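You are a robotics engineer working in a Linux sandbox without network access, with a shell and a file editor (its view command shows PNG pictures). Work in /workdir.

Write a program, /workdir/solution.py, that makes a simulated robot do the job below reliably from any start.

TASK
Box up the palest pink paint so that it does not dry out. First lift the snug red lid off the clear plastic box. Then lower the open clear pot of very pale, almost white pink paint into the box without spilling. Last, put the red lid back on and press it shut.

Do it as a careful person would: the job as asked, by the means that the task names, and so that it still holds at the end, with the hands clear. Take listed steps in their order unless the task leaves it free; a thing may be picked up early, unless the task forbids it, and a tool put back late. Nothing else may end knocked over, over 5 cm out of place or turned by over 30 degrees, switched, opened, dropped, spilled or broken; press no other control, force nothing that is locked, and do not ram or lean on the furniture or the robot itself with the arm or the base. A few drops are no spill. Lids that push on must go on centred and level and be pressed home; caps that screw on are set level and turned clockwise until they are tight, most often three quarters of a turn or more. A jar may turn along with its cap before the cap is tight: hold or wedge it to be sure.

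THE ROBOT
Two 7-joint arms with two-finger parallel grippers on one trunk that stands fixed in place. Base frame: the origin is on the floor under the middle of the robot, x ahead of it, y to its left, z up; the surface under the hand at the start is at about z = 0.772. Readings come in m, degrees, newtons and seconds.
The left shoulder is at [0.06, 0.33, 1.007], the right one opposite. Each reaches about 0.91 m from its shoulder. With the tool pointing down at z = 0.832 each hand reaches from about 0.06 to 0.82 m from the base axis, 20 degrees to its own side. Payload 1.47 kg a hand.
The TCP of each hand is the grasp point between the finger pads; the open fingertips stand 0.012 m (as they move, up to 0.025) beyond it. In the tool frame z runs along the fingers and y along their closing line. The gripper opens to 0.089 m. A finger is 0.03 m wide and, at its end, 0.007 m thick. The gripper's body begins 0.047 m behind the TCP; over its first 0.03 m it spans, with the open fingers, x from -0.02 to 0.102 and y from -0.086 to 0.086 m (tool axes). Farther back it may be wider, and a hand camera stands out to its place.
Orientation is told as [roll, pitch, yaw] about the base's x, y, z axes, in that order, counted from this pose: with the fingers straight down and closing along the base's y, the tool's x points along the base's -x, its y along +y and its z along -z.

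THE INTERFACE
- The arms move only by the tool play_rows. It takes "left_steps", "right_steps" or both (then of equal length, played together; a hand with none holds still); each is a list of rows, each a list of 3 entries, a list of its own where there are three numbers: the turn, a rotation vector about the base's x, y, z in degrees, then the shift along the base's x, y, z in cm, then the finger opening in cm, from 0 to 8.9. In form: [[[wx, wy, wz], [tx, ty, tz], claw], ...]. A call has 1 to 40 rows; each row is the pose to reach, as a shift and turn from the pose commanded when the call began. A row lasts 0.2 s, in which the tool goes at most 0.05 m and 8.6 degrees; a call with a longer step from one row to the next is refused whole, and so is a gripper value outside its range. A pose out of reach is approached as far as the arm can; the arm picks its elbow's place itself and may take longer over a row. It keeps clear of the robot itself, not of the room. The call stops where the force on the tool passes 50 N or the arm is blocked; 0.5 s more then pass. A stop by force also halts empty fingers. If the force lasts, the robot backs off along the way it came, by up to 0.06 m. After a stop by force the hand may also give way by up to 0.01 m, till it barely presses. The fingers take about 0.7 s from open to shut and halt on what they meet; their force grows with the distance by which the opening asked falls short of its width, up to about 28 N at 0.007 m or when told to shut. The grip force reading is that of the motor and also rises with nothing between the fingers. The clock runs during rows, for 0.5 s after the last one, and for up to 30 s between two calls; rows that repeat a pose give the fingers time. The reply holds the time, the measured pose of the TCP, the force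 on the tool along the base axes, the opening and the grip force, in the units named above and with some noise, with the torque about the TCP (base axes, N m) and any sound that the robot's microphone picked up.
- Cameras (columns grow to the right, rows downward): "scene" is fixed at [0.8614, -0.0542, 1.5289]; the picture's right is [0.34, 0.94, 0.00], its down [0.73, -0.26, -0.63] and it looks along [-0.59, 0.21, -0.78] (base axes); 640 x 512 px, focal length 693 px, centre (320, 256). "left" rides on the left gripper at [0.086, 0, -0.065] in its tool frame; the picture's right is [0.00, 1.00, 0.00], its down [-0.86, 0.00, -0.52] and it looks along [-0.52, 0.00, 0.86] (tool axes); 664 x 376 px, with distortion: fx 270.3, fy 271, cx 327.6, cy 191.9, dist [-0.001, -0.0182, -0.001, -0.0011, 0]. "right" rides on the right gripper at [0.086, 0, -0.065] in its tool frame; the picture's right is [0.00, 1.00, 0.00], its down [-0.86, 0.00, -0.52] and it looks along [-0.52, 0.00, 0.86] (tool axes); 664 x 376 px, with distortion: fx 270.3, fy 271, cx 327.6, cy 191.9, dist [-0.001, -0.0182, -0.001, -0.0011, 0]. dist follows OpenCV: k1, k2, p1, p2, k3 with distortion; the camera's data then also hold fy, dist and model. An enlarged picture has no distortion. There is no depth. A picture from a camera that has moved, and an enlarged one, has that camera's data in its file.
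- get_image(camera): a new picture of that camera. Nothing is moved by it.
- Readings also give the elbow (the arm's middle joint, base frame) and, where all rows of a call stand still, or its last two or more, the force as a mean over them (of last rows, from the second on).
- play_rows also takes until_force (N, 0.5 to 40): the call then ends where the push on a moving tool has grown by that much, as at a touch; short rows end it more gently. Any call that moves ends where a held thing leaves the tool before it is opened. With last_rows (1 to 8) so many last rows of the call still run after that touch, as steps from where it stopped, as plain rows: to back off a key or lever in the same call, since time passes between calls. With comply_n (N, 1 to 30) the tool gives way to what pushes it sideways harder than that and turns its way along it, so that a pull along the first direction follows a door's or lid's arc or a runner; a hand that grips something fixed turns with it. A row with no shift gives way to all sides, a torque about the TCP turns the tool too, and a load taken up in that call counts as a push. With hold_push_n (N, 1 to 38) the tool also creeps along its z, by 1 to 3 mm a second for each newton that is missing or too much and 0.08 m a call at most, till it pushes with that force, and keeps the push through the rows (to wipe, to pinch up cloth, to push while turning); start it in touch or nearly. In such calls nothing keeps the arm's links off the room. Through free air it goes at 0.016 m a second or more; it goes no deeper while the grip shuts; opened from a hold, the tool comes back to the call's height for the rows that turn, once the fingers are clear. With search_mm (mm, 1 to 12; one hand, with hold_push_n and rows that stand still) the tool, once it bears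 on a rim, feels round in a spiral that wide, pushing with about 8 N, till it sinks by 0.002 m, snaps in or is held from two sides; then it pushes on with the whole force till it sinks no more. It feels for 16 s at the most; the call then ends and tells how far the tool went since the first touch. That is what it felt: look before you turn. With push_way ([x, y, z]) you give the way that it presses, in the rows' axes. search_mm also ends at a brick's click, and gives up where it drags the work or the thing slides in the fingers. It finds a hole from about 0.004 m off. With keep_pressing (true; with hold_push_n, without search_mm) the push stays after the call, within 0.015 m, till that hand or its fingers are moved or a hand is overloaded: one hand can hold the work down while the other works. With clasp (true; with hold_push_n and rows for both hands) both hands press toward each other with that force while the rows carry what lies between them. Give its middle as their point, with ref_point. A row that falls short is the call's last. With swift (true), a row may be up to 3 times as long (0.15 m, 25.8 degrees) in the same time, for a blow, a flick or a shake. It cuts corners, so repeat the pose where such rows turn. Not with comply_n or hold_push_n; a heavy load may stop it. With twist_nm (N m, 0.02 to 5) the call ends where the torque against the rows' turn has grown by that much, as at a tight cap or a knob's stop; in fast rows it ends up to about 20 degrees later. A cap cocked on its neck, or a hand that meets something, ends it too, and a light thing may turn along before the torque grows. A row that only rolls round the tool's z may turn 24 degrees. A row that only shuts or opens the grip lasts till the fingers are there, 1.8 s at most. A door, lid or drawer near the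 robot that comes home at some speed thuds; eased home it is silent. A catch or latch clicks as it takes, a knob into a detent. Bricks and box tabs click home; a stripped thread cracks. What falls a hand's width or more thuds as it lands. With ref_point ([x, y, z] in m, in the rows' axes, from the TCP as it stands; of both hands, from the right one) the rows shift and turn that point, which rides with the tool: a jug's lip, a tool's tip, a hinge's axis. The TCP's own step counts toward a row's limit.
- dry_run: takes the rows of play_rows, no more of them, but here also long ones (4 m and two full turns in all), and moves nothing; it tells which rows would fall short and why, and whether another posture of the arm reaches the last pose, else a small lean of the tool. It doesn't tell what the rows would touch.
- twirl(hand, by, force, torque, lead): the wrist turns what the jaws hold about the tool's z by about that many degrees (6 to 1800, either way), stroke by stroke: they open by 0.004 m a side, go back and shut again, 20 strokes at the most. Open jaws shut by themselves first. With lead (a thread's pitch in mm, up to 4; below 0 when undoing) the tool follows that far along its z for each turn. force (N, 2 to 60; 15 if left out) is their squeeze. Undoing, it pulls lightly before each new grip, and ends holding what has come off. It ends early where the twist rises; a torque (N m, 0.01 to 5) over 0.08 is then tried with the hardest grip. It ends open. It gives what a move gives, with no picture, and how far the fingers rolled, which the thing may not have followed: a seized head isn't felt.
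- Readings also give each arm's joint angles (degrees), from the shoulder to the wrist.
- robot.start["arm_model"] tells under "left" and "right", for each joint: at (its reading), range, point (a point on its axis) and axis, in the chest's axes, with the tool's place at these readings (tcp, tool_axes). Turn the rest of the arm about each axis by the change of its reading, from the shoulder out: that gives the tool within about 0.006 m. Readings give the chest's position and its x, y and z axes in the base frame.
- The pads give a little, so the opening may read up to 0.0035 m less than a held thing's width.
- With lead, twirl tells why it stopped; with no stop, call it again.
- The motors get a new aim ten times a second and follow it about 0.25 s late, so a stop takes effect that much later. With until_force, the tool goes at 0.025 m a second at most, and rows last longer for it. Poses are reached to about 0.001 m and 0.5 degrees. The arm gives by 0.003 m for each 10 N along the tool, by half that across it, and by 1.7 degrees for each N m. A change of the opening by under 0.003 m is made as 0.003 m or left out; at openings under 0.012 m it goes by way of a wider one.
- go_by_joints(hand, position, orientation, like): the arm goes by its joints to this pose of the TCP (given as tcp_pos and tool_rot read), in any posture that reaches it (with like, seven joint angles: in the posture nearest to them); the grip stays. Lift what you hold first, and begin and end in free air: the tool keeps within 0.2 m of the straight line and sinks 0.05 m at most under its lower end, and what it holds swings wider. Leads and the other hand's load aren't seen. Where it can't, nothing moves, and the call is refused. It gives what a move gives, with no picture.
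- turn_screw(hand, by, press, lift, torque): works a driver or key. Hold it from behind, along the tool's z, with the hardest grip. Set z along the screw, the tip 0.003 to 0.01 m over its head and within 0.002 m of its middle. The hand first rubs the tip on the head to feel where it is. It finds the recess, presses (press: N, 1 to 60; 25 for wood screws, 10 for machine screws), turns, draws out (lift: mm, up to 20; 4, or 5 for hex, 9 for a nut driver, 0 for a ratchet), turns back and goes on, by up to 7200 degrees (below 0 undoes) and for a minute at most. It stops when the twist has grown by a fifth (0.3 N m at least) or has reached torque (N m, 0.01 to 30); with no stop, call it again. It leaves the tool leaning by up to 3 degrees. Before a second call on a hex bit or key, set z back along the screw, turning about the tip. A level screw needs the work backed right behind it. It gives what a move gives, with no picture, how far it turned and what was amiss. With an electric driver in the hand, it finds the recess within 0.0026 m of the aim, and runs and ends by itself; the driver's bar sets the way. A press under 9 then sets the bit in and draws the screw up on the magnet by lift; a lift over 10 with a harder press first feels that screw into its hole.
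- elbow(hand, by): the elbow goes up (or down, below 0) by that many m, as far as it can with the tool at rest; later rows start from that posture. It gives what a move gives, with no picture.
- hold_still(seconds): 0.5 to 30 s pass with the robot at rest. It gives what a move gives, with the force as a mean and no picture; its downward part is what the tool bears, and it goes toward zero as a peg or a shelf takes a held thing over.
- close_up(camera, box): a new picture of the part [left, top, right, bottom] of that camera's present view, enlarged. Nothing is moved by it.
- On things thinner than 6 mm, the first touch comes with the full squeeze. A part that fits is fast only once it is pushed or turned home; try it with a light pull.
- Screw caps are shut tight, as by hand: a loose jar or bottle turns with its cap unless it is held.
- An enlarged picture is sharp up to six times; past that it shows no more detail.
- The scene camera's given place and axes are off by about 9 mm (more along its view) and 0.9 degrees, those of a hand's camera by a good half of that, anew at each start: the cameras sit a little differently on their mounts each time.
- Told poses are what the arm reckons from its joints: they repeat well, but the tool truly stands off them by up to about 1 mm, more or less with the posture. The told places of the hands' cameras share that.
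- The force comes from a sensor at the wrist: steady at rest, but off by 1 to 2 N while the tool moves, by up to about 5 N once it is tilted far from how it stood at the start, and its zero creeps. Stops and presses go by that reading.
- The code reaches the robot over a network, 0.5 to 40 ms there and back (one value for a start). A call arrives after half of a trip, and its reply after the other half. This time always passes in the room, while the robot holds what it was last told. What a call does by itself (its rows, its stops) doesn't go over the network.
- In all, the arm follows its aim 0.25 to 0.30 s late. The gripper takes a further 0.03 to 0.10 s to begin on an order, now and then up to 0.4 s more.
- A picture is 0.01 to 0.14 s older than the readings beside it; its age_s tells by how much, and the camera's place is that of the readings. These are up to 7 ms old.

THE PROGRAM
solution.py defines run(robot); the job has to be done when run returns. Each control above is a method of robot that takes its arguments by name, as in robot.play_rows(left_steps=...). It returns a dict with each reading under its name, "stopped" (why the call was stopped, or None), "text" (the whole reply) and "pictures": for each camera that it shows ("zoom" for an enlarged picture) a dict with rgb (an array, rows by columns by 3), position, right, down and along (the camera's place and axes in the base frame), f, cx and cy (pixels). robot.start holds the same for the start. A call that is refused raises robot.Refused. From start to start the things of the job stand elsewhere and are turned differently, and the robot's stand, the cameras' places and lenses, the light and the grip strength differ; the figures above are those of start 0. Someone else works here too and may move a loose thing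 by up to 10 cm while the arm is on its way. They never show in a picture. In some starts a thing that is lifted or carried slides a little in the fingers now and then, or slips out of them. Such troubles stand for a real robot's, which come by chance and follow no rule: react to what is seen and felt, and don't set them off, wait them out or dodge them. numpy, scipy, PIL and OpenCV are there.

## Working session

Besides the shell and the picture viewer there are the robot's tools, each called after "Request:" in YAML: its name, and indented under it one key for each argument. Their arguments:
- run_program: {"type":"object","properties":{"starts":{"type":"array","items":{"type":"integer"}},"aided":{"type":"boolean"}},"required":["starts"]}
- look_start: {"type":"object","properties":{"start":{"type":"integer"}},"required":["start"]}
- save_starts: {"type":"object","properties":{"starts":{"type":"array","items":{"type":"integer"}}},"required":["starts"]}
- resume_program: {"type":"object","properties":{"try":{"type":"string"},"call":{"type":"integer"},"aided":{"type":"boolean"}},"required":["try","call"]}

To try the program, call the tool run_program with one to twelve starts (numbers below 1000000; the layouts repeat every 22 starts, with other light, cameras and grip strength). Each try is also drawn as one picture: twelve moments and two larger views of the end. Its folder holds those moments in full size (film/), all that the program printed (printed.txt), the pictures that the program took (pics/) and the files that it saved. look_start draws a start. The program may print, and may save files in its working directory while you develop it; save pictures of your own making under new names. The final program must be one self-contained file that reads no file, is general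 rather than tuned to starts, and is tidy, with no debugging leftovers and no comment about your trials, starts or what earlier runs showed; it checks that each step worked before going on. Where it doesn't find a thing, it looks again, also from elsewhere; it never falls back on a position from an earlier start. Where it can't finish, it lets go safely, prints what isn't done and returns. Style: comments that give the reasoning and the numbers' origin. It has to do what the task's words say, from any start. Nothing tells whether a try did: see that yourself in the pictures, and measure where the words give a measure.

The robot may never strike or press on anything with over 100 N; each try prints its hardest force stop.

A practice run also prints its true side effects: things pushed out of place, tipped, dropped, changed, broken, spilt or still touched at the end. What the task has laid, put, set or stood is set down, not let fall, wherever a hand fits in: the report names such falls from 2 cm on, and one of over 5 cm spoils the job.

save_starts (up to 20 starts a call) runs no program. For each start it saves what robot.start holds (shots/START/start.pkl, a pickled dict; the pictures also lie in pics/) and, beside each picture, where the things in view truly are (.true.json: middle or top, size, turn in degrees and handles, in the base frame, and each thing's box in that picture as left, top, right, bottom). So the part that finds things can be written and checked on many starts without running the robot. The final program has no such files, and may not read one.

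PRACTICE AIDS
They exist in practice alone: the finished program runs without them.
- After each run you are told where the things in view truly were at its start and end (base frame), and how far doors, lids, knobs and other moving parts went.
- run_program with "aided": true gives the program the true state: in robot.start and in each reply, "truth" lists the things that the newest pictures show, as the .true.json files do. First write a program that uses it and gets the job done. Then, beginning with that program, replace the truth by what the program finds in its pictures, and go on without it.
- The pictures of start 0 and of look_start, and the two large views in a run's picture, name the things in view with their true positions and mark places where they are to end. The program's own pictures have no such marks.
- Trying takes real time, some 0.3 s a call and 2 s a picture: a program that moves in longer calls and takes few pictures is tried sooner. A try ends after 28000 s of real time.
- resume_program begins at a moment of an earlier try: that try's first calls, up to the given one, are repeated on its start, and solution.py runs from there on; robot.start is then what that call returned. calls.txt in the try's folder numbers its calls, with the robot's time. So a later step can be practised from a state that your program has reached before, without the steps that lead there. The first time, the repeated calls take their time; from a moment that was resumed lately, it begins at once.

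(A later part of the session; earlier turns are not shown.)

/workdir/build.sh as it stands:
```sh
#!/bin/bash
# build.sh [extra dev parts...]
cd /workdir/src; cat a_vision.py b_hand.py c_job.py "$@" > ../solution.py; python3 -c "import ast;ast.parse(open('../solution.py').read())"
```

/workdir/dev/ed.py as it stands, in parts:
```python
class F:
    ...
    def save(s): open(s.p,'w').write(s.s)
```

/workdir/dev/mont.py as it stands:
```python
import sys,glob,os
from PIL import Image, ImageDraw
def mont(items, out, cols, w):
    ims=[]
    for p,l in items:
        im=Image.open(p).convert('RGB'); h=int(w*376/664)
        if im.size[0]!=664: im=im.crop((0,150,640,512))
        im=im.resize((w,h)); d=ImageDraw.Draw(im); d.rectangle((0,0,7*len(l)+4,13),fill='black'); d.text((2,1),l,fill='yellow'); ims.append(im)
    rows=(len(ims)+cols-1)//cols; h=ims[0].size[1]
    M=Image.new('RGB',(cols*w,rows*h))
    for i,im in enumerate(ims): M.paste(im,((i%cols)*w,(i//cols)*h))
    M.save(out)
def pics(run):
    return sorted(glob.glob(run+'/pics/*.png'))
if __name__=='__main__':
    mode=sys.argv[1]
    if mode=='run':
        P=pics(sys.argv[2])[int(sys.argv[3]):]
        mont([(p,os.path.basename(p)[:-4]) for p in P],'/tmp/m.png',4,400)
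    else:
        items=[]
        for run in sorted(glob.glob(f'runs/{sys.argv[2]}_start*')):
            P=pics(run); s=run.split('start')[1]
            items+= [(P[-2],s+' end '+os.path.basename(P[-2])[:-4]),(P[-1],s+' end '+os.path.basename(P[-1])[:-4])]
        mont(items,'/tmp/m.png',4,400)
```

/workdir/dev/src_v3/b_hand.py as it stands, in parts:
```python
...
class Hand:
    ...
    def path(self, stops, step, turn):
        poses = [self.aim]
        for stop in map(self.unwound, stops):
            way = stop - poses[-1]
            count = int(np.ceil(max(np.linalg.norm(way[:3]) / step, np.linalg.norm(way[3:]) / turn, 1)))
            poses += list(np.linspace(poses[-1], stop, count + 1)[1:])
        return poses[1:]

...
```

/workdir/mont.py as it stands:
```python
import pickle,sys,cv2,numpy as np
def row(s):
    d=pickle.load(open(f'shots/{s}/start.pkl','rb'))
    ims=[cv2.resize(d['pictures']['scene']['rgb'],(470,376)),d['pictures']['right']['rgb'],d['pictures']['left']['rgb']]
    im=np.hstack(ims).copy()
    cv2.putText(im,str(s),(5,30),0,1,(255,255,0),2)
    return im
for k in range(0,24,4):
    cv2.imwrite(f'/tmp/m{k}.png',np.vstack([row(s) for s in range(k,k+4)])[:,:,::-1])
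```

View /tmp/m.png

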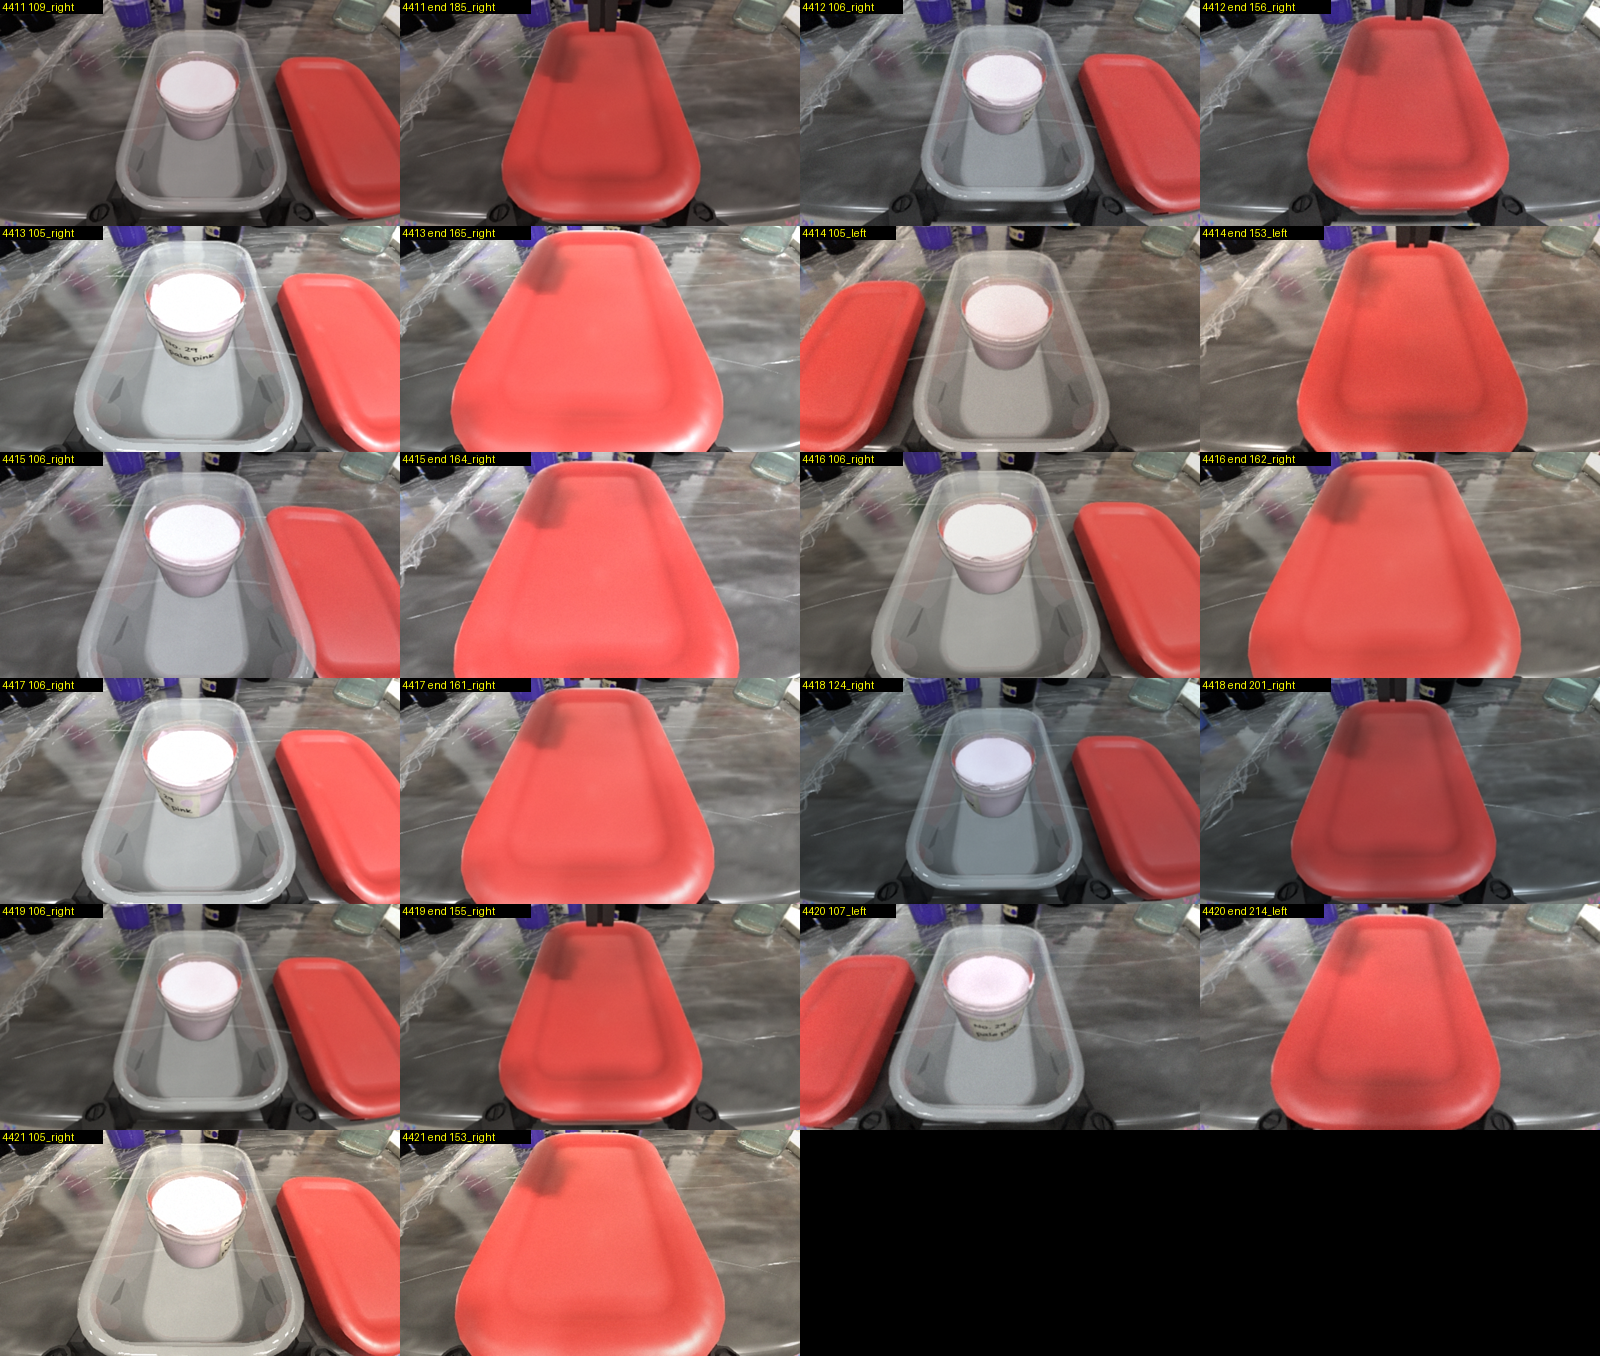

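View /workdir/runs/063_start4418/film.png

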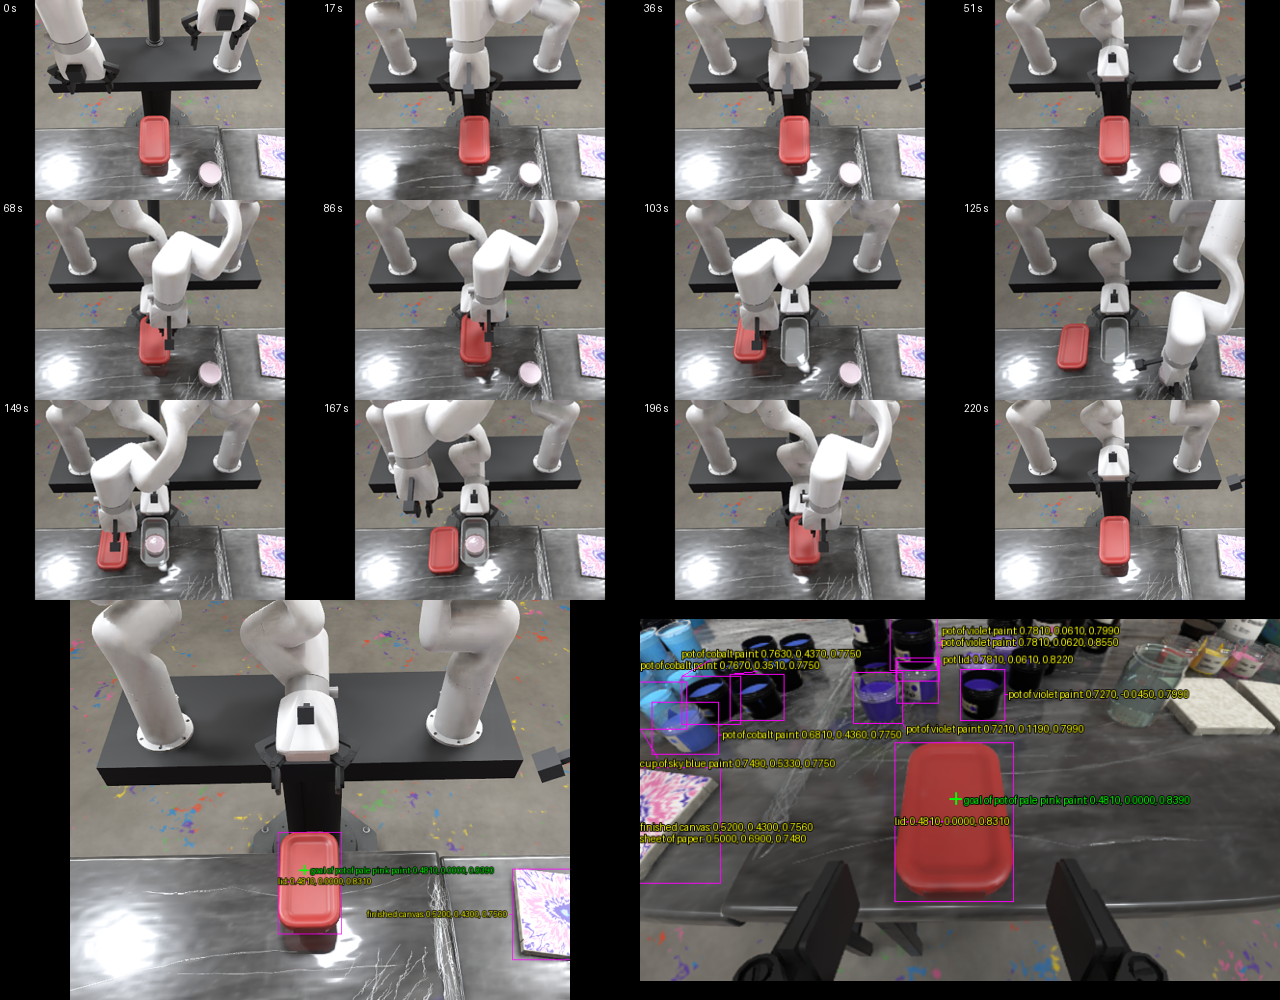

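```bash
cd /workdir; cat > solution.py <<'E'
def run(robot):
    s = robot.start
    print({k: s.get(k) for k in ('time_s', 'stopped', 'heard', 'left_tcp_pos', 'left_ft_force', 'right_ft_force', 'left_gripper_width')})
    print(s['text'][:700])
E
python3 - <<'E'
import sys; sys.path.insert(0,'dev')
from mont import *
items=[]
def add(s,lo,hi,cam=None):
    for p in pics(f'runs/063_start{s}'):
        n,c=os.path.basename(p)[:-4].split('_')
        if lo<=int(n)<=hi and (cam is None or c==cam): items.append((p,f'{s} {n}_{c}'))
add(4411,0,12); add(4411,110,142); add(4415,82,86); add(4418,56,60); add(4418,143,148); add(4420,127,132); add(4420,156,160)
items=[i for i in items if ' 000_' not in i[1]]
print(len(items)); mont(items,'/tmp/m.png',5,330)
E
```

```text
18
```

Request:
resume_program:
  try: "063_start4415"
  call: 134

```text
start 4415: the program ran to its end; ended at 174 s after 0 calls; force stops 1, the hardest at 50 N; side effects: lid box is still touched; lid box/cap is still touched; picture: runs/064_start4415/film.png
truly, at the start (base frame, m): odds box middle [0.48, 0.0, 0.802], turned 0.0 degrees; pot of pale pink paint middle [0.507, 0.123, 0.799], turned 113.0 degrees; lid middle [0.48, 0.0, 0.831], turned 0.0 degrees; rinse jar middle [0.71, -0.295, 0.822], turned -90.0 degrees; pot of violet paint middle [0.727, -0.045, 0.799], turned -143.0 degrees; pot of violet paint middle [0.808, -0.133, 0.799], turned 28.0 degrees
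truly, at the end (base frame, m): odds box middle [0.481, 0.022, 0.802], turned 0.0 degrees; pot of pale pink paint middle [0.496, 0.023, 0.803], turned 109.0 degrees; lid middle [0.481, 0.022, 0.831], turned 0.0 degrees; pot of violet paint middle [0.727, -0.045, 0.799], turned -143.0 degrees; pot of violet paint middle [0.721, 0.119, 0.799], turned -139.0 degrees; pot of violet paint middle [0.781, 0.062, 0.855], turned -121.0 degrees; pot lid middle [0.781, 0.061, 0.822], turned -125.0 degrees; pot of violet paint middle [0.781, 0.061, 0.799], turned -125.0 degrees; pot of purple paint middle [0.803, -0.042, 0.799], turned -141.0 degrees; pot of violet paint middle [0.798, 0.136, 0.799], turned -137.0 degrees; pot of violet paint middle [0.808, -0.133, 0.799], turned 28.0 degrees; pot of violet paint middle [0.862, 0.069, 0.855], turned -122.0 degrees; pot lid middle [0.862, 0.069, 0.822], turned -112.0 degrees; pot of violet paint middle [0.862, 0.069, 0.799], turned -112.0 degrees; rinse jar middle [0.71, -0.295, 0.822], turned -90.0 degrees; pot of violet paint middle [0.872, 0.153, 0.855], turned -146.0 degrees
{'time_s': 173.8, 'stopped': None, 'heard': 'snap', 'left_tcp_pos': [0.4825, 0.0223, 0.8592], 'left_ft_force': [-10.0, 8.0, 32.1], 'right_ft_force': [3.7, -1.9, -0.2], 'left_gripper_width': 0.0}
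time_s: 173.8
left_tcp_pos: [0.4825, 0.0223, 0.8592]
left_tool_rot: [0.6, 0.3, -179.6]
left_ft_force: [-10.0, 8.0, 32.1]
left_wrist_torque: [0.26, 0.45, -0.08]
left_gripper_width: 0.0
left_grasp_force: 22.1
left_joint angles: [17.0, 18.0, 20.3, 114.0, -7.8, 48.7, 41.8]
left_elbow: [0.186, 0.2719, 1.27]
right_tcp_pos: [0.4225, 0.0214, 0.7993]
right_tool_rot: [0.3, 67.9, 179.7]
right_ft_force: [3.7, -1.9, -0.2]
right_wrist_torque: [-0.01, 0.06, 0.09]
right_gripper_width: 0.0788
right_grasp_force: 27.5
right_joint angles: [57.2, 24.9, 6.8, 134.9, -107.4, 62.9, 157.9]
right_elbow: [0.147, -0.1829, 1.251]
left joints allow a turn about the tool's z of: [250.0, -140.0]
chest position: [-0.0007, 0.
```

```bash
cd /workdir; ./build.sh; md5sum solution.py dev/final_v4.py
```

```text
ae4438da521989c6af17e50ef9944dd2  solution.py
ae4438da521989c6af17e50ef9944dd2  dev/final_v4.py
```

View /tmp/m.png

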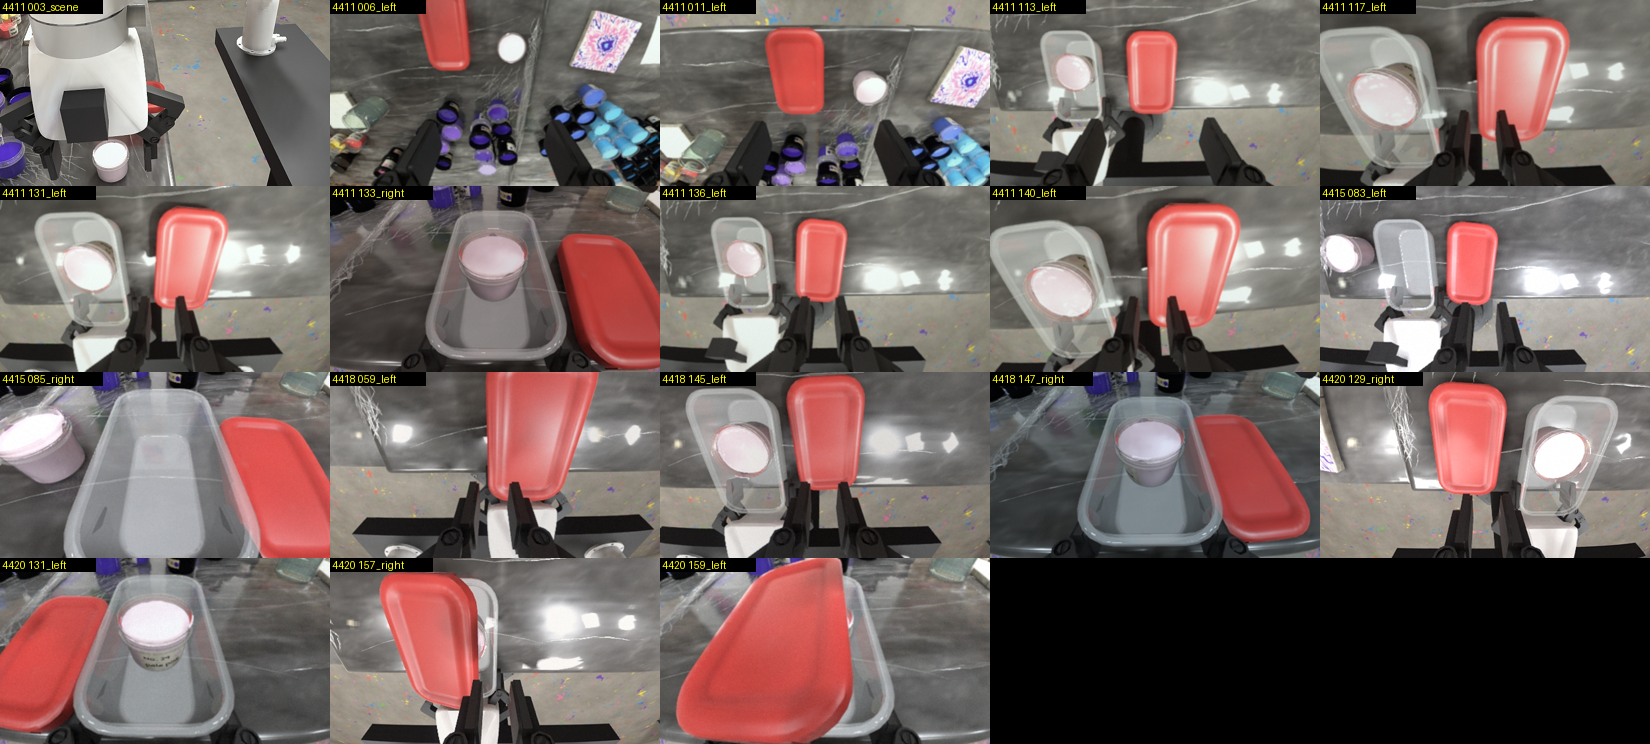

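```bash
cd /workdir; for s in 4415 4417 4421; do echo $s; awk '{d=$2-p; p=$2; if($4=="play_rows") printf "%s:%.1f ", $1, d; else if($4=="get_image") printf "I "; else if($4=="dry_run") printf "D "; else if($4=="go_by_joints") printf "J "}' runs/063_start$s/calls.txt | fold -w 230; echo; done; ls runs/063_start4415/film runs/064_start4415; cat > /tmp/res.py <<'E'
def run(robot):
    s = robot.start
    print({k: s.get(k) for k in ('time_s', 'stopped', 'heard', 'left_tcp_pos', 'left_tool_rot', 'left_ft_force', 'right_tcp_pos', 'right_ft_force', 'left_gripper_width')})
E
```

```text
4415
J J I 4:3.4 I 7:3.2 I 10:3.4 I J 14:3.2 I 17:3.2 I 20:3.4 I J 24:4.7 I J 28:1.2 I 31:1.3 I 34:3.1 35:1.7 I 38:4.1 I 41:1.2 I I D 47:1.2 I 50:1.9 51:1.9 52:1.0 53:1.0 54:1.0 55:1.4 56:1.0 57:1.4 58:1.0 59:2.3 60:0.8 61:2.0 62:3.6 6
3:1.7 64:1.4 65:1.2 66:1.5 I I D 72:3.2 I 75:1.4 I 78:3.6 79:1.4 80:4.8 81:4.7 82:1.0 83:1.4 84:1.2 85:1.0 I 88:3.5 I 91:1.8 I D 95:1.4 I 98:1.1 99:2.0 100:1.0 101:1.0 102:1.0 103:1.0 104:1.0 105:1.2 106:1.8 I I 111:1.7 I I 116:1.
0 I I 121:1.6 122:1.2 123:1.4 I I 128:1.8 129:0.8 130:1.9 131:1.4 132:1.4 133:1.4 134:1.3 135:2.0 I I 140:1.6 J 142:1.2 143:1.2 144:2.4 
4417
J J I 4:3.3 I 7:3.3 I 10:3.5 I J 14:3.3 I 17:3.1 I 20:3.3 I J 24:4.9 I J 28:1.1 I 31:1.3 I 34:3.1 35:1.5 I 38:3.3 I 41:1.3 I I D 47:1.1 I 50:1.1 51:1.9 52:0.9 53:1.0 54:0.9 55:1.0 56:0.9 57:1.3 58:1.0 59:2.3 60:0.8 61:1.9 62:3.6 6
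3:1.8 64:1.1 65:1.2 66:2.1 I I D 72:3.9 I 75:2.1 I 78:4.2 79:1.7 80:2.9 81:3.0 82:5.2 83:1.2 84:1.3 85:1.2 I 88:3.3 I D 92:1.5 I 95:1.1 96:1.9 97:1.0 98:0.9 99:1.0 100:0.9 101:0.9 102:1.3 103:1.9 I I 108:1.0 I I 113:0.9 I I 118:1.
3 119:1.2 120:1.1 I I 125:1.7 126:0.8 127:1.9 128:1.4 129:1.3 130:1.4 131:1.3 132:1.7 I I 137:1.3 J 139:0.8 140:1.1 141:2.4 
4421
J J I 4:3.9 I 7:3.1 I 10:4.1 I J 14:3.2 I 17:3.1 I 20:3.3 I J 24:4.9 I J 28:0.9 I 31:1.5 I 34:3.1 35:1.6 I 38:3.3 I 41:1.3 I I D 47:1.3 I 50:1.1 51:1.9 52:1.0 53:0.9 54:1.0 55:0.9 56:1.0 57:1.3 58:1.0 59:2.3 60:0.8 61:1.9 62:3.6 6
3:1.9 64:1.2 65:1.1 66:1.4 I I D 72:3.9 I 75:1.3 I 78:3.6 79:1.9 80:5.0 81:5.1 82:1.1 83:2.0 84:1.3 I 87:3.5 I D 91:1.4 I 94:1.8 95:2.1 96:0.9 97:1.0 98:0.9 99:1.0 100:0.9 101:1.2 102:1.7 I I 107:1.2 I I 112:1.4 113:1.1 114:1.2 I 
I 119:1.7 120:0.8 121:1.8 122:1.4 123:1.3 124:1.4 125:1.7 I I 130:1.3 J 132:0.7 133:1.2 134:2.3 
runs/063_start4415/film:
00_0s.png
01_18s.png
02_31s.png
03_51s.png
04_63s.png
05_80s.png
06_91s.png
07_111s.png
08_124s.png
09_146s.png
10_163s.png
11_188s.png

runs/064_start4415:
calls.txt
film
film.png
printed.txt
solution.py
```

```bash
cd /workdir; cp /tmp/res.py solution.py
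```

```text
(no output)
```

Request:
resume_program:
  try: "063_start4415"
  call: 133

```text
start 4415: the program ran to its end; ended at 172 s after 0 calls; force stops 1, the hardest at 50 N; side effects: lid box is still touched; lid box/cap is still touched; picture: runs/065_start4415/film.png
truly, at the start (base frame, m): odds box middle [0.48, 0.0, 0.802], turned 0.0 degrees; pot of pale pink paint middle [0.507, 0.123, 0.799], turned 113.0 degrees; lid middle [0.48, 0.0, 0.831], turned 0.0 degrees; rinse jar middle [0.71, -0.295, 0.822], turned -90.0 degrees; pot of violet paint middle [0.727, -0.045, 0.799], turned -143.0 degrees; pot of violet paint middle [0.808, -0.133, 0.799], turned 28.0 degrees
truly, at the end (base frame, m): odds box middle [0.481, 0.022, 0.802], turned 0.0 degrees; pot of pale pink paint middle [0.495, 0.023, 0.803], turned 110.0 degrees; lid middle [0.481, 0.022, 0.832], turned 0.0 degrees; pot of violet paint middle [0.727, -0.045, 0.799], turned -143.0 degrees; pot of violet paint middle [0.721, 0.119, 0.799], turned -139.0 degrees; pot of violet paint middle [0.781, 0.062, 0.855], turned -121.0 degrees; pot lid middle [0.781, 0.061, 0.822], turned -125.0 degrees; pot of violet paint middle [0.781, 0.061, 0.799], turned -125.0 degrees; pot of purple paint middle [0.803, -0.042, 0.799], turned -141.0 degrees; pot of violet paint middle [0.798, 0.136, 0.799], turned -137.0 degrees; pot of violet paint middle [0.808, -0.133, 0.799], turned 28.0 degrees; pot of violet paint middle [0.862, 0.069, 0.855], turned -122.0 degrees; pot lid middle [0.862, 0.069, 0.822], turned -112.0 degrees; pot of violet paint middle [0.862, 0.069, 0.799], turned -112.0 degrees; rinse jar middle [0.71, -0.295, 0.822], turned -90.0 degrees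; pot of violet paint middle [0.872, 0.153, 0.855], turned -146.0 degrees
{'time_s': 172.5, 'stopped': None, 'heard': None, 'left_tcp_pos': [0.4823, 0.0225, 0.8603], 'left_tool_rot': [0.5, 0.2, -179.6], 'left_ft_force': [-7.2, 6.8, 24.8], 'right_tcp_pos': [0.422, 0.0217, 0.7993], 'right_ft_force': [2.7, -2.4, -0.1], 'left_gripper_width': 0.0}
```

Request:
resume_program:
  try: "063_start4415"
  call: 66

```text
start 4415: the program ran to its end; ended at 97 s after 0 calls; force stops 1, the hardest at 50 N; side effects: lid box is still touched; picture: runs/066_start4415/film.png
truly, at the start (base frame, m): odds box middle [0.48, 0.0, 0.802], turned 0.0 degrees; pot of pale pink paint middle [0.507, 0.123, 0.799], turned 113.0 degrees; lid middle [0.48, 0.0, 0.831], turned 0.0 degrees; rinse jar middle [0.71, -0.295, 0.822], turned -90.0 degrees; pot of violet paint middle [0.727, -0.045, 0.799], turned -143.0 degrees; pot of violet paint middle [0.808, -0.133, 0.799], turned 28.0 degrees
truly, at the end (base frame, m): odds box middle [0.481, 0.0, 0.802], turned 0.0 degrees; pot of pale pink paint middle [0.507, 0.123, 0.799], turned 113.0 degrees; lid middle [0.477, -0.112, 0.785], turned -6.0 degrees; pot of violet paint middle [0.727, -0.045, 0.799], turned -143.0 degrees; pot of violet paint middle [0.721, 0.119, 0.799], turned -139.0 degrees; rinse jar middle [0.71, -0.295, 0.822], turned -90.0 degrees; pot of violet paint middle [0.781, 0.061, 0.799], turned -125.0 degrees; pot lid middle [0.781, 0.061, 0.822], turned -125.0 degrees; pot of violet paint middle [0.781, 0.062, 0.855], turned -121.0 degrees; pot of purple paint middle [0.803, -0.042, 0.799], turned -141.0 degrees; pot of violet paint middle [0.808, -0.133, 0.799], turned 28.0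 degrees; pot of violet paint middle [0.798, 0.136, 0.799], turned -137.0 degrees; pot of pink paint middle [0.87, -0.177, 0.855], turned -134.0 degrees; finished canvas middle [0.52, 0.43, 0.756], turned -99.0 degrees; pot lid middle [0.87, -0.177, 0.822], turned 28.0 degrees; pot of violet paint middle [0.862, 0.069, 0.799], turned -112.0 degrees
{'time_s': 97.0, 'stopped': None, 'heard': None, 'left_tcp_pos': [0.4562, -0.1365, 0.9805], 'left_tool_rot': [0.2, 14.9, -179.8], 'left_ft_force': [0.1, -0.2, 0.1], 'right_tcp_pos': [0.4216, -0.0009, 0.7996], 'right_ft_force': [-0.1, -0.5, -0.1], 'left_gripper_width': 0.0221}
```

```bash
cd /workdir; ./build.sh; md5sum solution.py
```

```text
ae4438da521989c6af17e50ef9944dd2  solution.py
```

```bash
cd /workdir; cp /tmp/res.py solution.py
```

```text
(no output)
```

Request:
resume_program:
  try: "063_start4415"
  call: 50

```text
start 4415: the program ran to its end; ended at 73 s after 0 calls; force stops 0; side effects: lid box is still touched; picture: runs/067_start4415/film.png
truly, at the start (base frame, m): odds box middle [0.48, 0.0, 0.802], turned 0.0 degrees; pot of pale pink paint middle [0.507, 0.123, 0.799], turned 113.0 degrees; lid middle [0.48, 0.0, 0.831], turned 0.0 degrees; rinse jar middle [0.71, -0.295, 0.822], turned -90.0 degrees; pot of violet paint middle [0.727, -0.045, 0.799], turned -143.0 degrees; pot of violet paint middle [0.808, -0.133, 0.799], turned 28.0 degrees
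truly, at the end (base frame, m): odds box middle [0.48, 0.0, 0.802], turned 0.0 degrees; pot of pale pink paint middle [0.507, 0.123, 0.799], turned 113.0 degrees; lid middle [0.48, 0.0, 0.831], turned 0.0 degrees; pot of violet paint middle [0.721, 0.119, 0.799], turned -139.0 degrees; pot of violet paint middle [0.727, -0.045, 0.799], turned -143.0 degrees; pot of violet paint middle [0.781, 0.062, 0.855], turned -121.0 degrees; pot lid middle [0.781, 0.061, 0.822], turned -125.0 degrees; pot of violet paint middle [0.781, 0.061, 0.799], turned -125.0 degrees; pot of violet paint middle [0.798, 0.136, 0.799], turned -137.0 degrees; pot of purple paint middle [0.803, -0.042, 0.799], turned -141.0 degrees; pot of violet paint middle [0.808, -0.133, 0.799], turned 28.0 degrees; finished canvas middle [0.52, 0.43, 0.756], turned -99.0 degrees; pot of violet paint middle [0.862, 0.069, 0.855], turned -122.0 degrees; rinse jar middle [0.71, -0.295, 0.822], turned -90.0 degrees; pot lid middle [0.862, 0.069, 0.822], turned -112.0 degrees; pot of violet paint middle [0.862, 0.069, 0.799], turned -112.0 degrees
{'time_s': 72.8, 'stopped': None, 'heard': None, 'left_tcp_pos': [0.4515, 0.0427, 0.8694], 'left_tool_rot': [0.2, 0.2, -179.5], 'left_ft_force': [0.3, 0.0, 0.0], 'right_tcp_pos': [0.4215, -0.001, 0.7996], 'right_ft_force': [-0.2, -0.4, 0.0], 'left_gripper_width': 0.024}
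```

```bash
cd /workdir; ./build.sh; md5sum solution.py
```

```text
ae4438da521989c6af17e50ef9944dd2  solution.py
```

```bash
cd /workdir; cp /tmp/res.py solution.py
```

```text
(no output)
```

Request:
resume_program:
  try: "063_start4415"
  call: 63

```text
start 4415: the program ran to its end; ended at 93 s after 0 calls; force stops 0; side effects: lid box is still touched; lid box/cap is still touched; picture: runs/068_start4415/film.png
truly, at the start (base frame, m): odds box middle [0.48, 0.0, 0.802], turned 0.0 degrees; pot of pale pink paint middle [0.507, 0.123, 0.799], turned 113.0 degrees; lid middle [0.48, 0.0, 0.831], turned 0.0 degrees; rinse jar middle [0.71, -0.295, 0.822], turned -90.0 degrees; pot of violet paint middle [0.727, -0.045, 0.799], turned -143.0 degrees; pot of violet paint middle [0.808, -0.133, 0.799], turned 28.0 degrees
truly, at the end (base frame, m): odds box middle [0.481, 0.0, 0.802], turned 0.0 degrees; pot of pale pink paint middle [0.507, 0.123, 0.799], turned 113.0 degrees; lid middle [0.48, -0.136, 0.786], turned 0.0 degrees; pot of violet paint middle [0.727, -0.045, 0.799], turned -143.0 degrees; pot of violet paint middle [0.721, 0.119, 0.799], turned -139.0 degrees; pot of purple paint middle [0.803, -0.042, 0.799], turned -141.0 degrees; pot of violet paint middle [0.808, -0.133, 0.799], turned 28.0 degrees; pot of violet paint middle [0.781, 0.061, 0.799], turned -125.0 degrees; pot lid middle [0.781, 0.061, 0.822], turned -125.0 degrees; pot of violet paint middle [0.781, 0.062, 0.855], turned -121.0 degrees; pot of violet paint middle [0.798, 0.136, 0.799], turned -137.0 degrees; pot lid middle [0.87, -0.177, 0.822], turned 28.0 degrees; pot of pink paint middle [0.87, -0.177, 0.799], turned 28.0 degrees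; pot of pink paint middle [0.87, -0.177, 0.855], turned -134.0 degrees; pot of purple paint middle [0.885, -0.101, 0.799], turned -140.0 degrees; pot lid middle [0.862, 0.069, 0.822], turned -112.0 degrees
{'time_s': 93.2, 'stopped': "stopped in row 6 (left hand): the force on the tool changed by as much as was asked; the commanded pose now lies on the row's line, as far along as the tool got", 'heard': None, 'left_tcp_pos': [0.45, -0.0927, 0.8127], 'left_tool_rot': [0.2, 3.6, -179.5], 'left_ft_force': [0.4, -0.2, 0.3], 'right_tcp_pos': [0.4217, -0.001, 0.7997], 'right_ft_force': [-0.1, -0.4, -0.1], 'left_gripper_width': 0.012}
```

```bash
cd /workdir; ./build.sh; md5sum solution.py
```

```text
ae4438da521989c6af17e50ef9944dd2  solution.py
```

```bash
cd /workdir; cat > solution.py <<'E'
def run(robot):
    s = robot.start
    print(s['text'][:1500])
    print([(t['name'], t['centre'], t['yaw'], t['tilt']) for t in s.get('truth') or [] if t['name'] == 'lid'])
    robot.get_image(camera='left'); robot.get_image(camera='right')
E
```

```text
(no output)
```

Request:
resume_program:
  try: "063_start4415"
  call: 64

```text
start 4415: the program ran to its end; ended at 95 s after 2 calls; force stops 0; side effects: lid box is still touched; lid box/cap is still touched; picture: runs/069_start4415/film.png
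truly, at the start (base frame, m): odds box middle [0.48, 0.0, 0.802], turned 0.0 degrees; pot of pale pink paint middle [0.507, 0.123, 0.799], turned 113.0 degrees; lid middle [0.48, 0.0, 0.831], turned 0.0 degrees; rinse jar middle [0.71, -0.295, 0.822], turned -90.0 degrees; pot of violet paint middle [0.727, -0.045, 0.799], turned -143.0 degrees; pot of violet paint middle [0.808, -0.133, 0.799], turned 28.0 degrees
truly, at the end (base frame, m): odds box middle [0.481, 0.0, 0.802], turned 0.0 degrees; pot of pale pink paint middle [0.507, 0.123, 0.799], turned 113.0 degrees; lid middle [0.481, -0.139, 0.785], turned 2.0 degrees; pot of violet paint middle [0.727, -0.045, 0.799], turned -143.0 degrees; pot of violet paint middle [0.721, 0.119, 0.799], turned -139.0 degrees; pot of purple paint middle [0.803, -0.042, 0.799], turned -141.0 degrees; pot of violet paint middle [0.808, -0.133, 0.799], turned 28.0 degrees; pot of violet paint middle [0.781, 0.061, 0.799], turned -125.0 degrees; pot lid middle [0.781, 0.061, 0.822], turned -125.0 degrees; pot of violet paint middle [0.781, 0.062, 0.855], turned -121.0 degrees; pot of violet paint middle [0.798, 0.136, 0.799], turned -137.0 degrees; pot lid middle [0.87, -0.177, 0.822], turned 28.0 degrees; pot of pink paint middle [0.87, -0.177, 0.799], turned 28.0 degrees; pot of pink paint middle [0.87, -0.177, 0.855], turned -134.0 degrees; pot of purple paint middle [0.885, -0.101, 0.799], turned -140.0 degrees; pot lid middle [0.862, 0.069, 0.822], turned -112.0 degrees
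time_s: 94.5
left_tcp_pos: [0.4499, -0.0927, 0.8129]
left_tool_rot: [0.2, 3.5, -179.5]
left_ft_force: [0.3, -0.1, 0.2]
left_mean force: [0.26, -0.09, 0.23]
left_wrist_torque: [0.02, 0.06, 0.0]
left_gripper_width: 0.0221
left_grasp_force: 0.0
left_joint angles: [26.7, 31.4, 24.1, 104.3, -20.8, 45.9, 62.4]
left_elbow: [0.2229, 0.2239, 1.2319]
right_tcp_pos: [0.422, -0.0007, 0.7998]
right_tool_rot: [0.1, 68.0, 179.7]
right_ft_force: [-0.1, -0.3, 0.0]
right_mean force: [-0.04, -0.37, -0.1]
right_wrist_torque: [-0.01, 0.05, 0.05]
right_gripper_width: 0.0788
right_grasp_force: 27.6
right_joint angles: [56.6, 22.6, 5.9, 138.8, -109.4, 62.5, 160.0]
right_elbow: [0.1441, -0.193, 1.2581]
left joints allow a turn about the tool's z of: [260.0, -140.0]
chest position: [0.0, -0.0001, 1.007]
chest axes: [[1.0, 0.0, 0.0], [0.0, 1.0, 0.0], [0.0, 0.0, 1.0]]
[]
```

```bash
cd /workdir; ./build.sh; md5sum solution.py; ls runs/069_start4415/pics
```

```text
ae4438da521989c6af17e50ef9944dd2  solution.py
082_left.json
082_left.png
083_right.json
083_right.png
```

```bash
cd /workdir; cat > solution.py <<'E'
def run(robot):
    print(robot.start['text'][:900])
    robot.get_image(camera='left'); robot.get_image(camera='right')
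E
```

```text
(no output)
```

Request:
resume_program:
  try: "063_start4415"
  call: 65

```text
start 4415: the program ran to its end; ended at 96 s after 2 calls; force stops 0; side effects: lid box is still touched; picture: runs/070_start4415/film.png
truly, at the start (base frame, m): odds box middle [0.48, 0.0, 0.802], turned 0.0 degrees; pot of pale pink paint middle [0.507, 0.123, 0.799], turned 113.0 degrees; lid middle [0.48, 0.0, 0.831], turned 0.0 degrees; rinse jar middle [0.71, -0.295, 0.822], turned -90.0 degrees; pot of violet paint middle [0.727, -0.045, 0.799], turned -143.0 degrees; pot of violet paint middle [0.808, -0.133, 0.799], turned 28.0 degrees
truly, at the end (base frame, m): odds box middle [0.481, 0.0, 0.802], turned 0.0 degrees; pot of pale pink paint middle [0.507, 0.123, 0.799], turned 113.0 degrees; lid middle [0.481, -0.139, 0.785], turned 2.0 degrees; pot of violet paint middle [0.727, -0.045, 0.799], turned -143.0 degrees; pot of violet paint middle [0.721, 0.119, 0.799], turned -139.0 degrees; rinse jar middle [0.71, -0.295, 0.822], turned -90.0 degrees; pot of purple paint middle [0.803, -0.042, 0.799], turned -141.0 degrees; pot of violet paint middle [0.808, -0.133, 0.799], turned 28.0 degrees; pot of violet paint middle [0.781, 0.061, 0.799], turned -125.0 degrees; pot lid middle [0.781, 0.061, 0.822], turned -125.0 degrees; pot of violet paint middle [0.781, 0.062, 0.855], turned -121.0 degrees; pot of violet paint middle [0.798, 0.136, 0.799], turned -137.0 degrees; pot of pink paint middle [0.87, -0.177, 0.855], turned -134.0 degrees; pot lid middle [0.87, -0.177, 0.822], turned 28.0 degrees; pot of pink paint middle [0.87, -0.177, 0.799], turned 28.0 degrees; pot of purple paint middle [0.885, -0.101, 0.799], turned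 -140.0 degrees
time_s: 95.7
left_tcp_pos: [0.4497, -0.0928, 0.8431]
left_tool_rot: [0.2, 3.6, -179.4]
left_ft_force: [0.3, 0.0, -0.3]
left_wrist_torque: [0.01, 0.04, 0.0]
left_gripper_width: 0.0221
left_grasp_force: 0.0
left_joint angles: [26.0, 28.5, 25.2, 103.4, -18.9, 49.5, 61.0]
left_elbow: [0.213, 0.2299, 1.242]
right_tcp_pos: [0.4217, -0.001, 0.7996]
right_tool_rot: [0.1, 68.0, 179.7]
right_ft_force: [-0.2, -0.5, -0.1]
right_wrist_torque: [0.0, 0.03, 0.07]
right_gripper_width: 0.0788
right_grasp_force: 27.3
right_joint angles: [56.6, 22.6, 5.9, 138.8, -109.4, 62.5, 160.0]
right_elbow: [0.144, -0.1929, 1.258]
left joints allow a turn about the tool's z of: [260.0, -130.0]
chest position: [0.0, -0.0001, 1.007]
chest axes: [[1.0, 0.0, 0.0], [0.0, 1.0, 0.0], [0.0, 0.0, 1.0]]
```

```bash
cd /workdir; ./build.sh; md5sum solution.py; python3 - <<'E'
import sys; sys.path.insert(0,'dev')
from mont import *
items=[(p,r[5:8]+' '+os.path.basename(p)[:-4]) for r in ('runs/069_start4415','runs/070_start4415') for p in pics(r)]
mont(items,'/tmp/m.png',2,664)
E
```

```text
ae4438da521989c6af17e50ef9944dd2  solution.py
```

View /tmp/m.png

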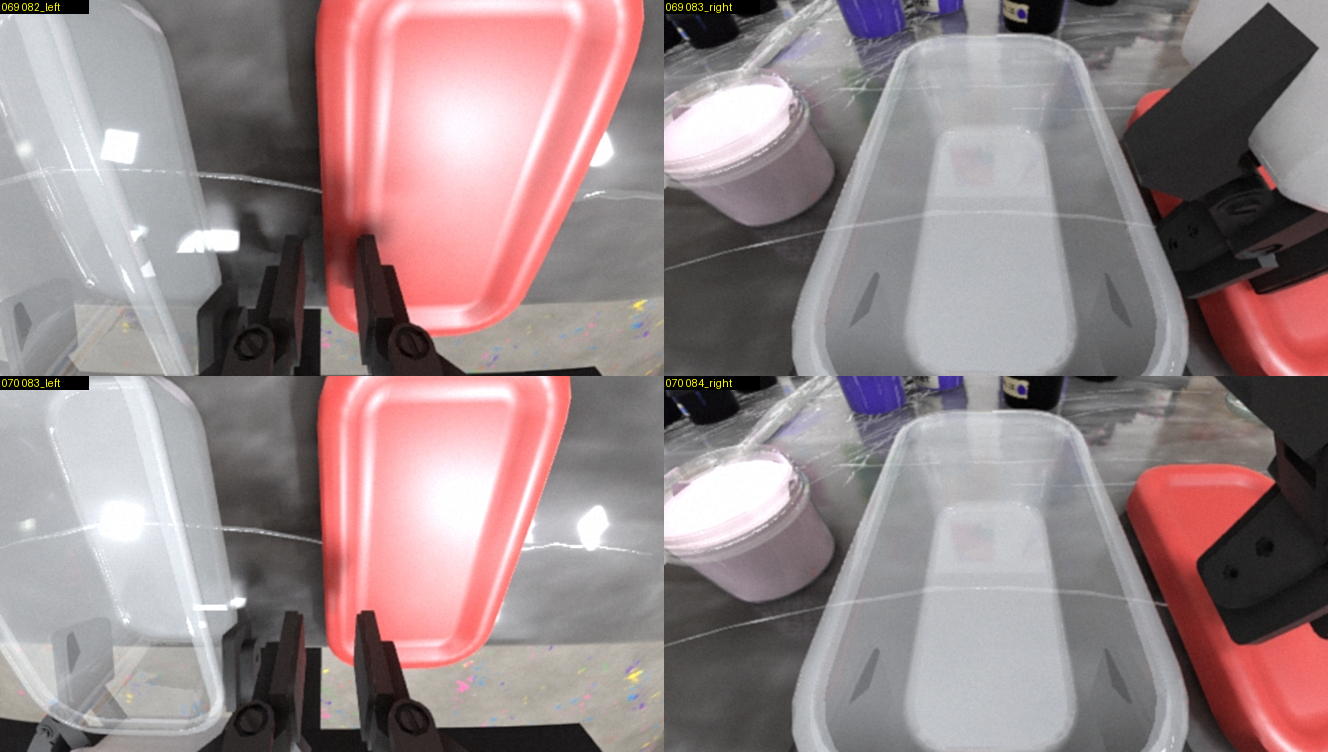

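```bash
cd /workdir; sed -n '49,67p' runs/063_start4415/calls.txt | tr '\n' ';'; echo; for r in 066 067 068 069 070; do echo -n "$r: "; wc -l < runs/${r}_start4415/calls.txt; sed -n '57,67p' runs/${r}_start4415/calls.txt | tr '\n' ';'; echo; done; python3 - <<'E'
import sys; sys.path.insert(0,'dev')
from PIL import Image, ImageDraw
import glob,os
P=['runs/063_start4415/film/06_91s.png']+[sorted(glob.glob(f'runs/{r}_start4415/film/*.png'),key=lambda p:int(os.path.basename(p).split('_')[0]))[k] for r,k in (('066',-2),('066',-1),('068',-1))]
M=Image.new('RGB',(1280,1024))
for i,p in enumerate(P):
    im=Image.open(p).convert('RGB').resize((640,512)); d=ImageDraw.Draw(im); d.rectangle((0,0,300,13),fill='black'); d.text((2,1),p,fill='yellow'); M.paste(im,((i%2)*640,(i//2)*512))
M.save('/tmp/m.png')
E
```

```text
49 70.9 s get_image;50 72.8 s play_rows;51 74.7 s play_rows;52 75.7 s play_rows;53 76.7 s play_rows;54 77.7 s play_rows;55 79.1 s play_rows;56 80.1 s play_rows;57 81.5 s play_rows;58 82.5 s play_rows;59 84.8 s play_rows;60 85.6 s play_rows;61 87.6 s play_rows;62 91.2 s play_rows;63 92.9 s play_rows;64 94.3 s play_rows;65 95.5 s play_rows;66 97.0 s play_rows;67 98.1 s hold_still;
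066: 66
57 81.5 s play_rows;58 82.5 s play_rows;59 84.8 s play_rows;60 85.6 s play_rows;61 87.6 s play_rows;62 91.2 s play_rows;63 92.9 s play_rows;64 94.3 s play_rows;65 95.5 s play_rows;66 97.0 s play_rows;
067: 50

068: 63
57 81.5 s play_rows;58 82.5 s play_rows;59 84.8 s play_rows;60 85.6 s play_rows;61 87.6 s play_rows;62 91.2 s play_rows;63 93.2 s play_rows;
069: 66
57 81.5 s play_rows;58 82.5 s play_rows;59 84.8 s play_rows;60 85.6 s play_rows;61 87.6 s play_rows;62 91.2 s play_rows;63 93.2 s play_rows;64 94.5 s play_rows;65 94.6 s get_image;66 94.7 s get_image;
070: 67
57 81.5 s play_rows;58 82.5 s play_rows;59 84.8 s play_rows;60 85.6 s play_rows;61 87.6 s play_rows;62 91.2 s play_rows;63 93.2 s play_rows;64 94.5 s play_rows;65 95.7 s play_rows;66 95.8 s get_image;67 95.8 s get_image;
```

View /tmp/m.png

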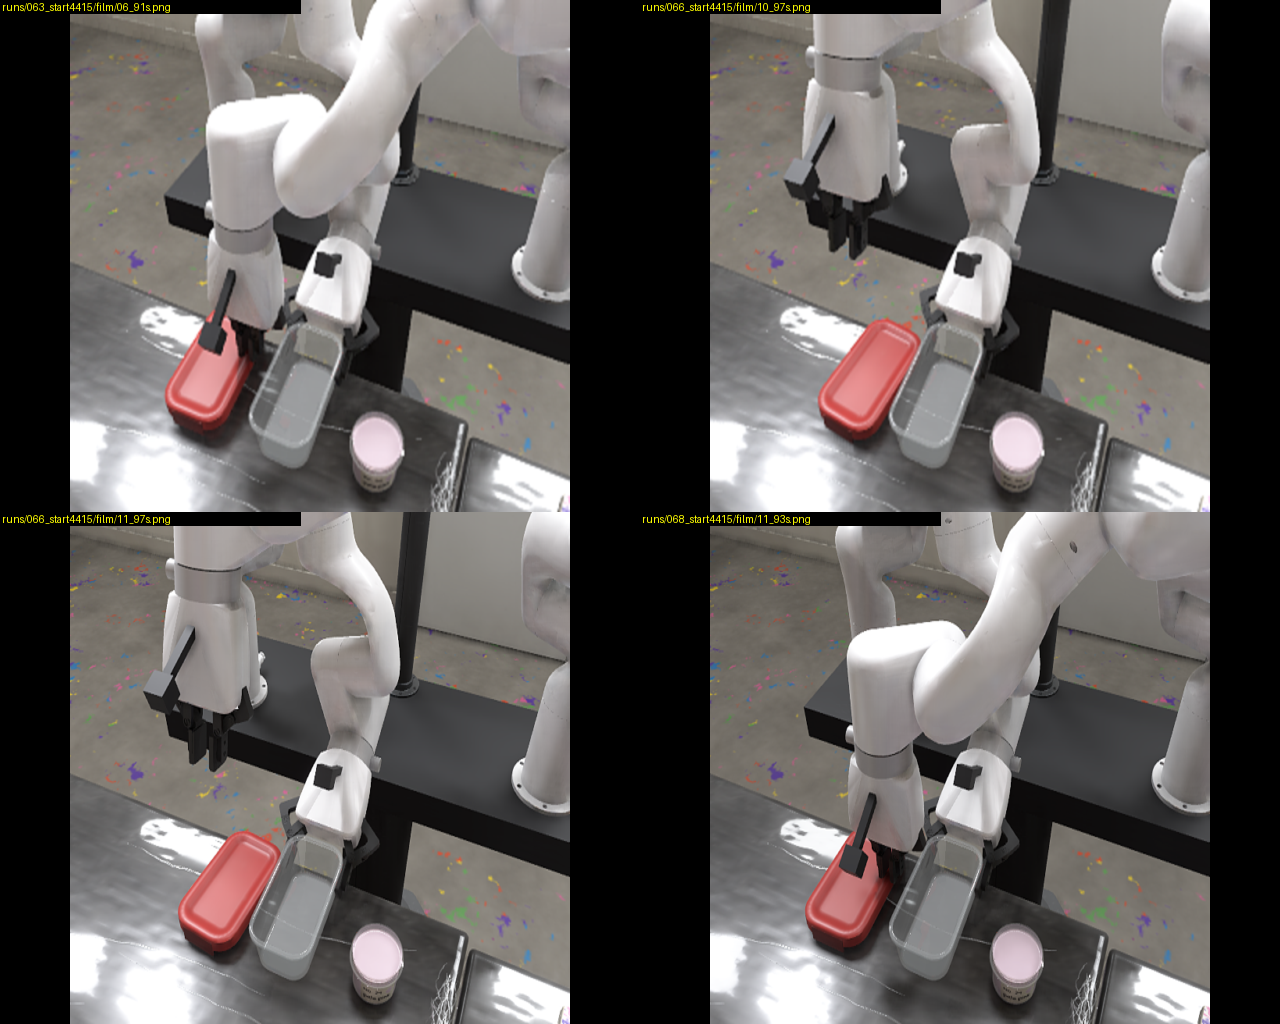

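```bash
cd /workdir; cat > solution.py <<'E'
def run(robot):
    print(robot.start['text'][:900])
E
```

```text
(no output)
```

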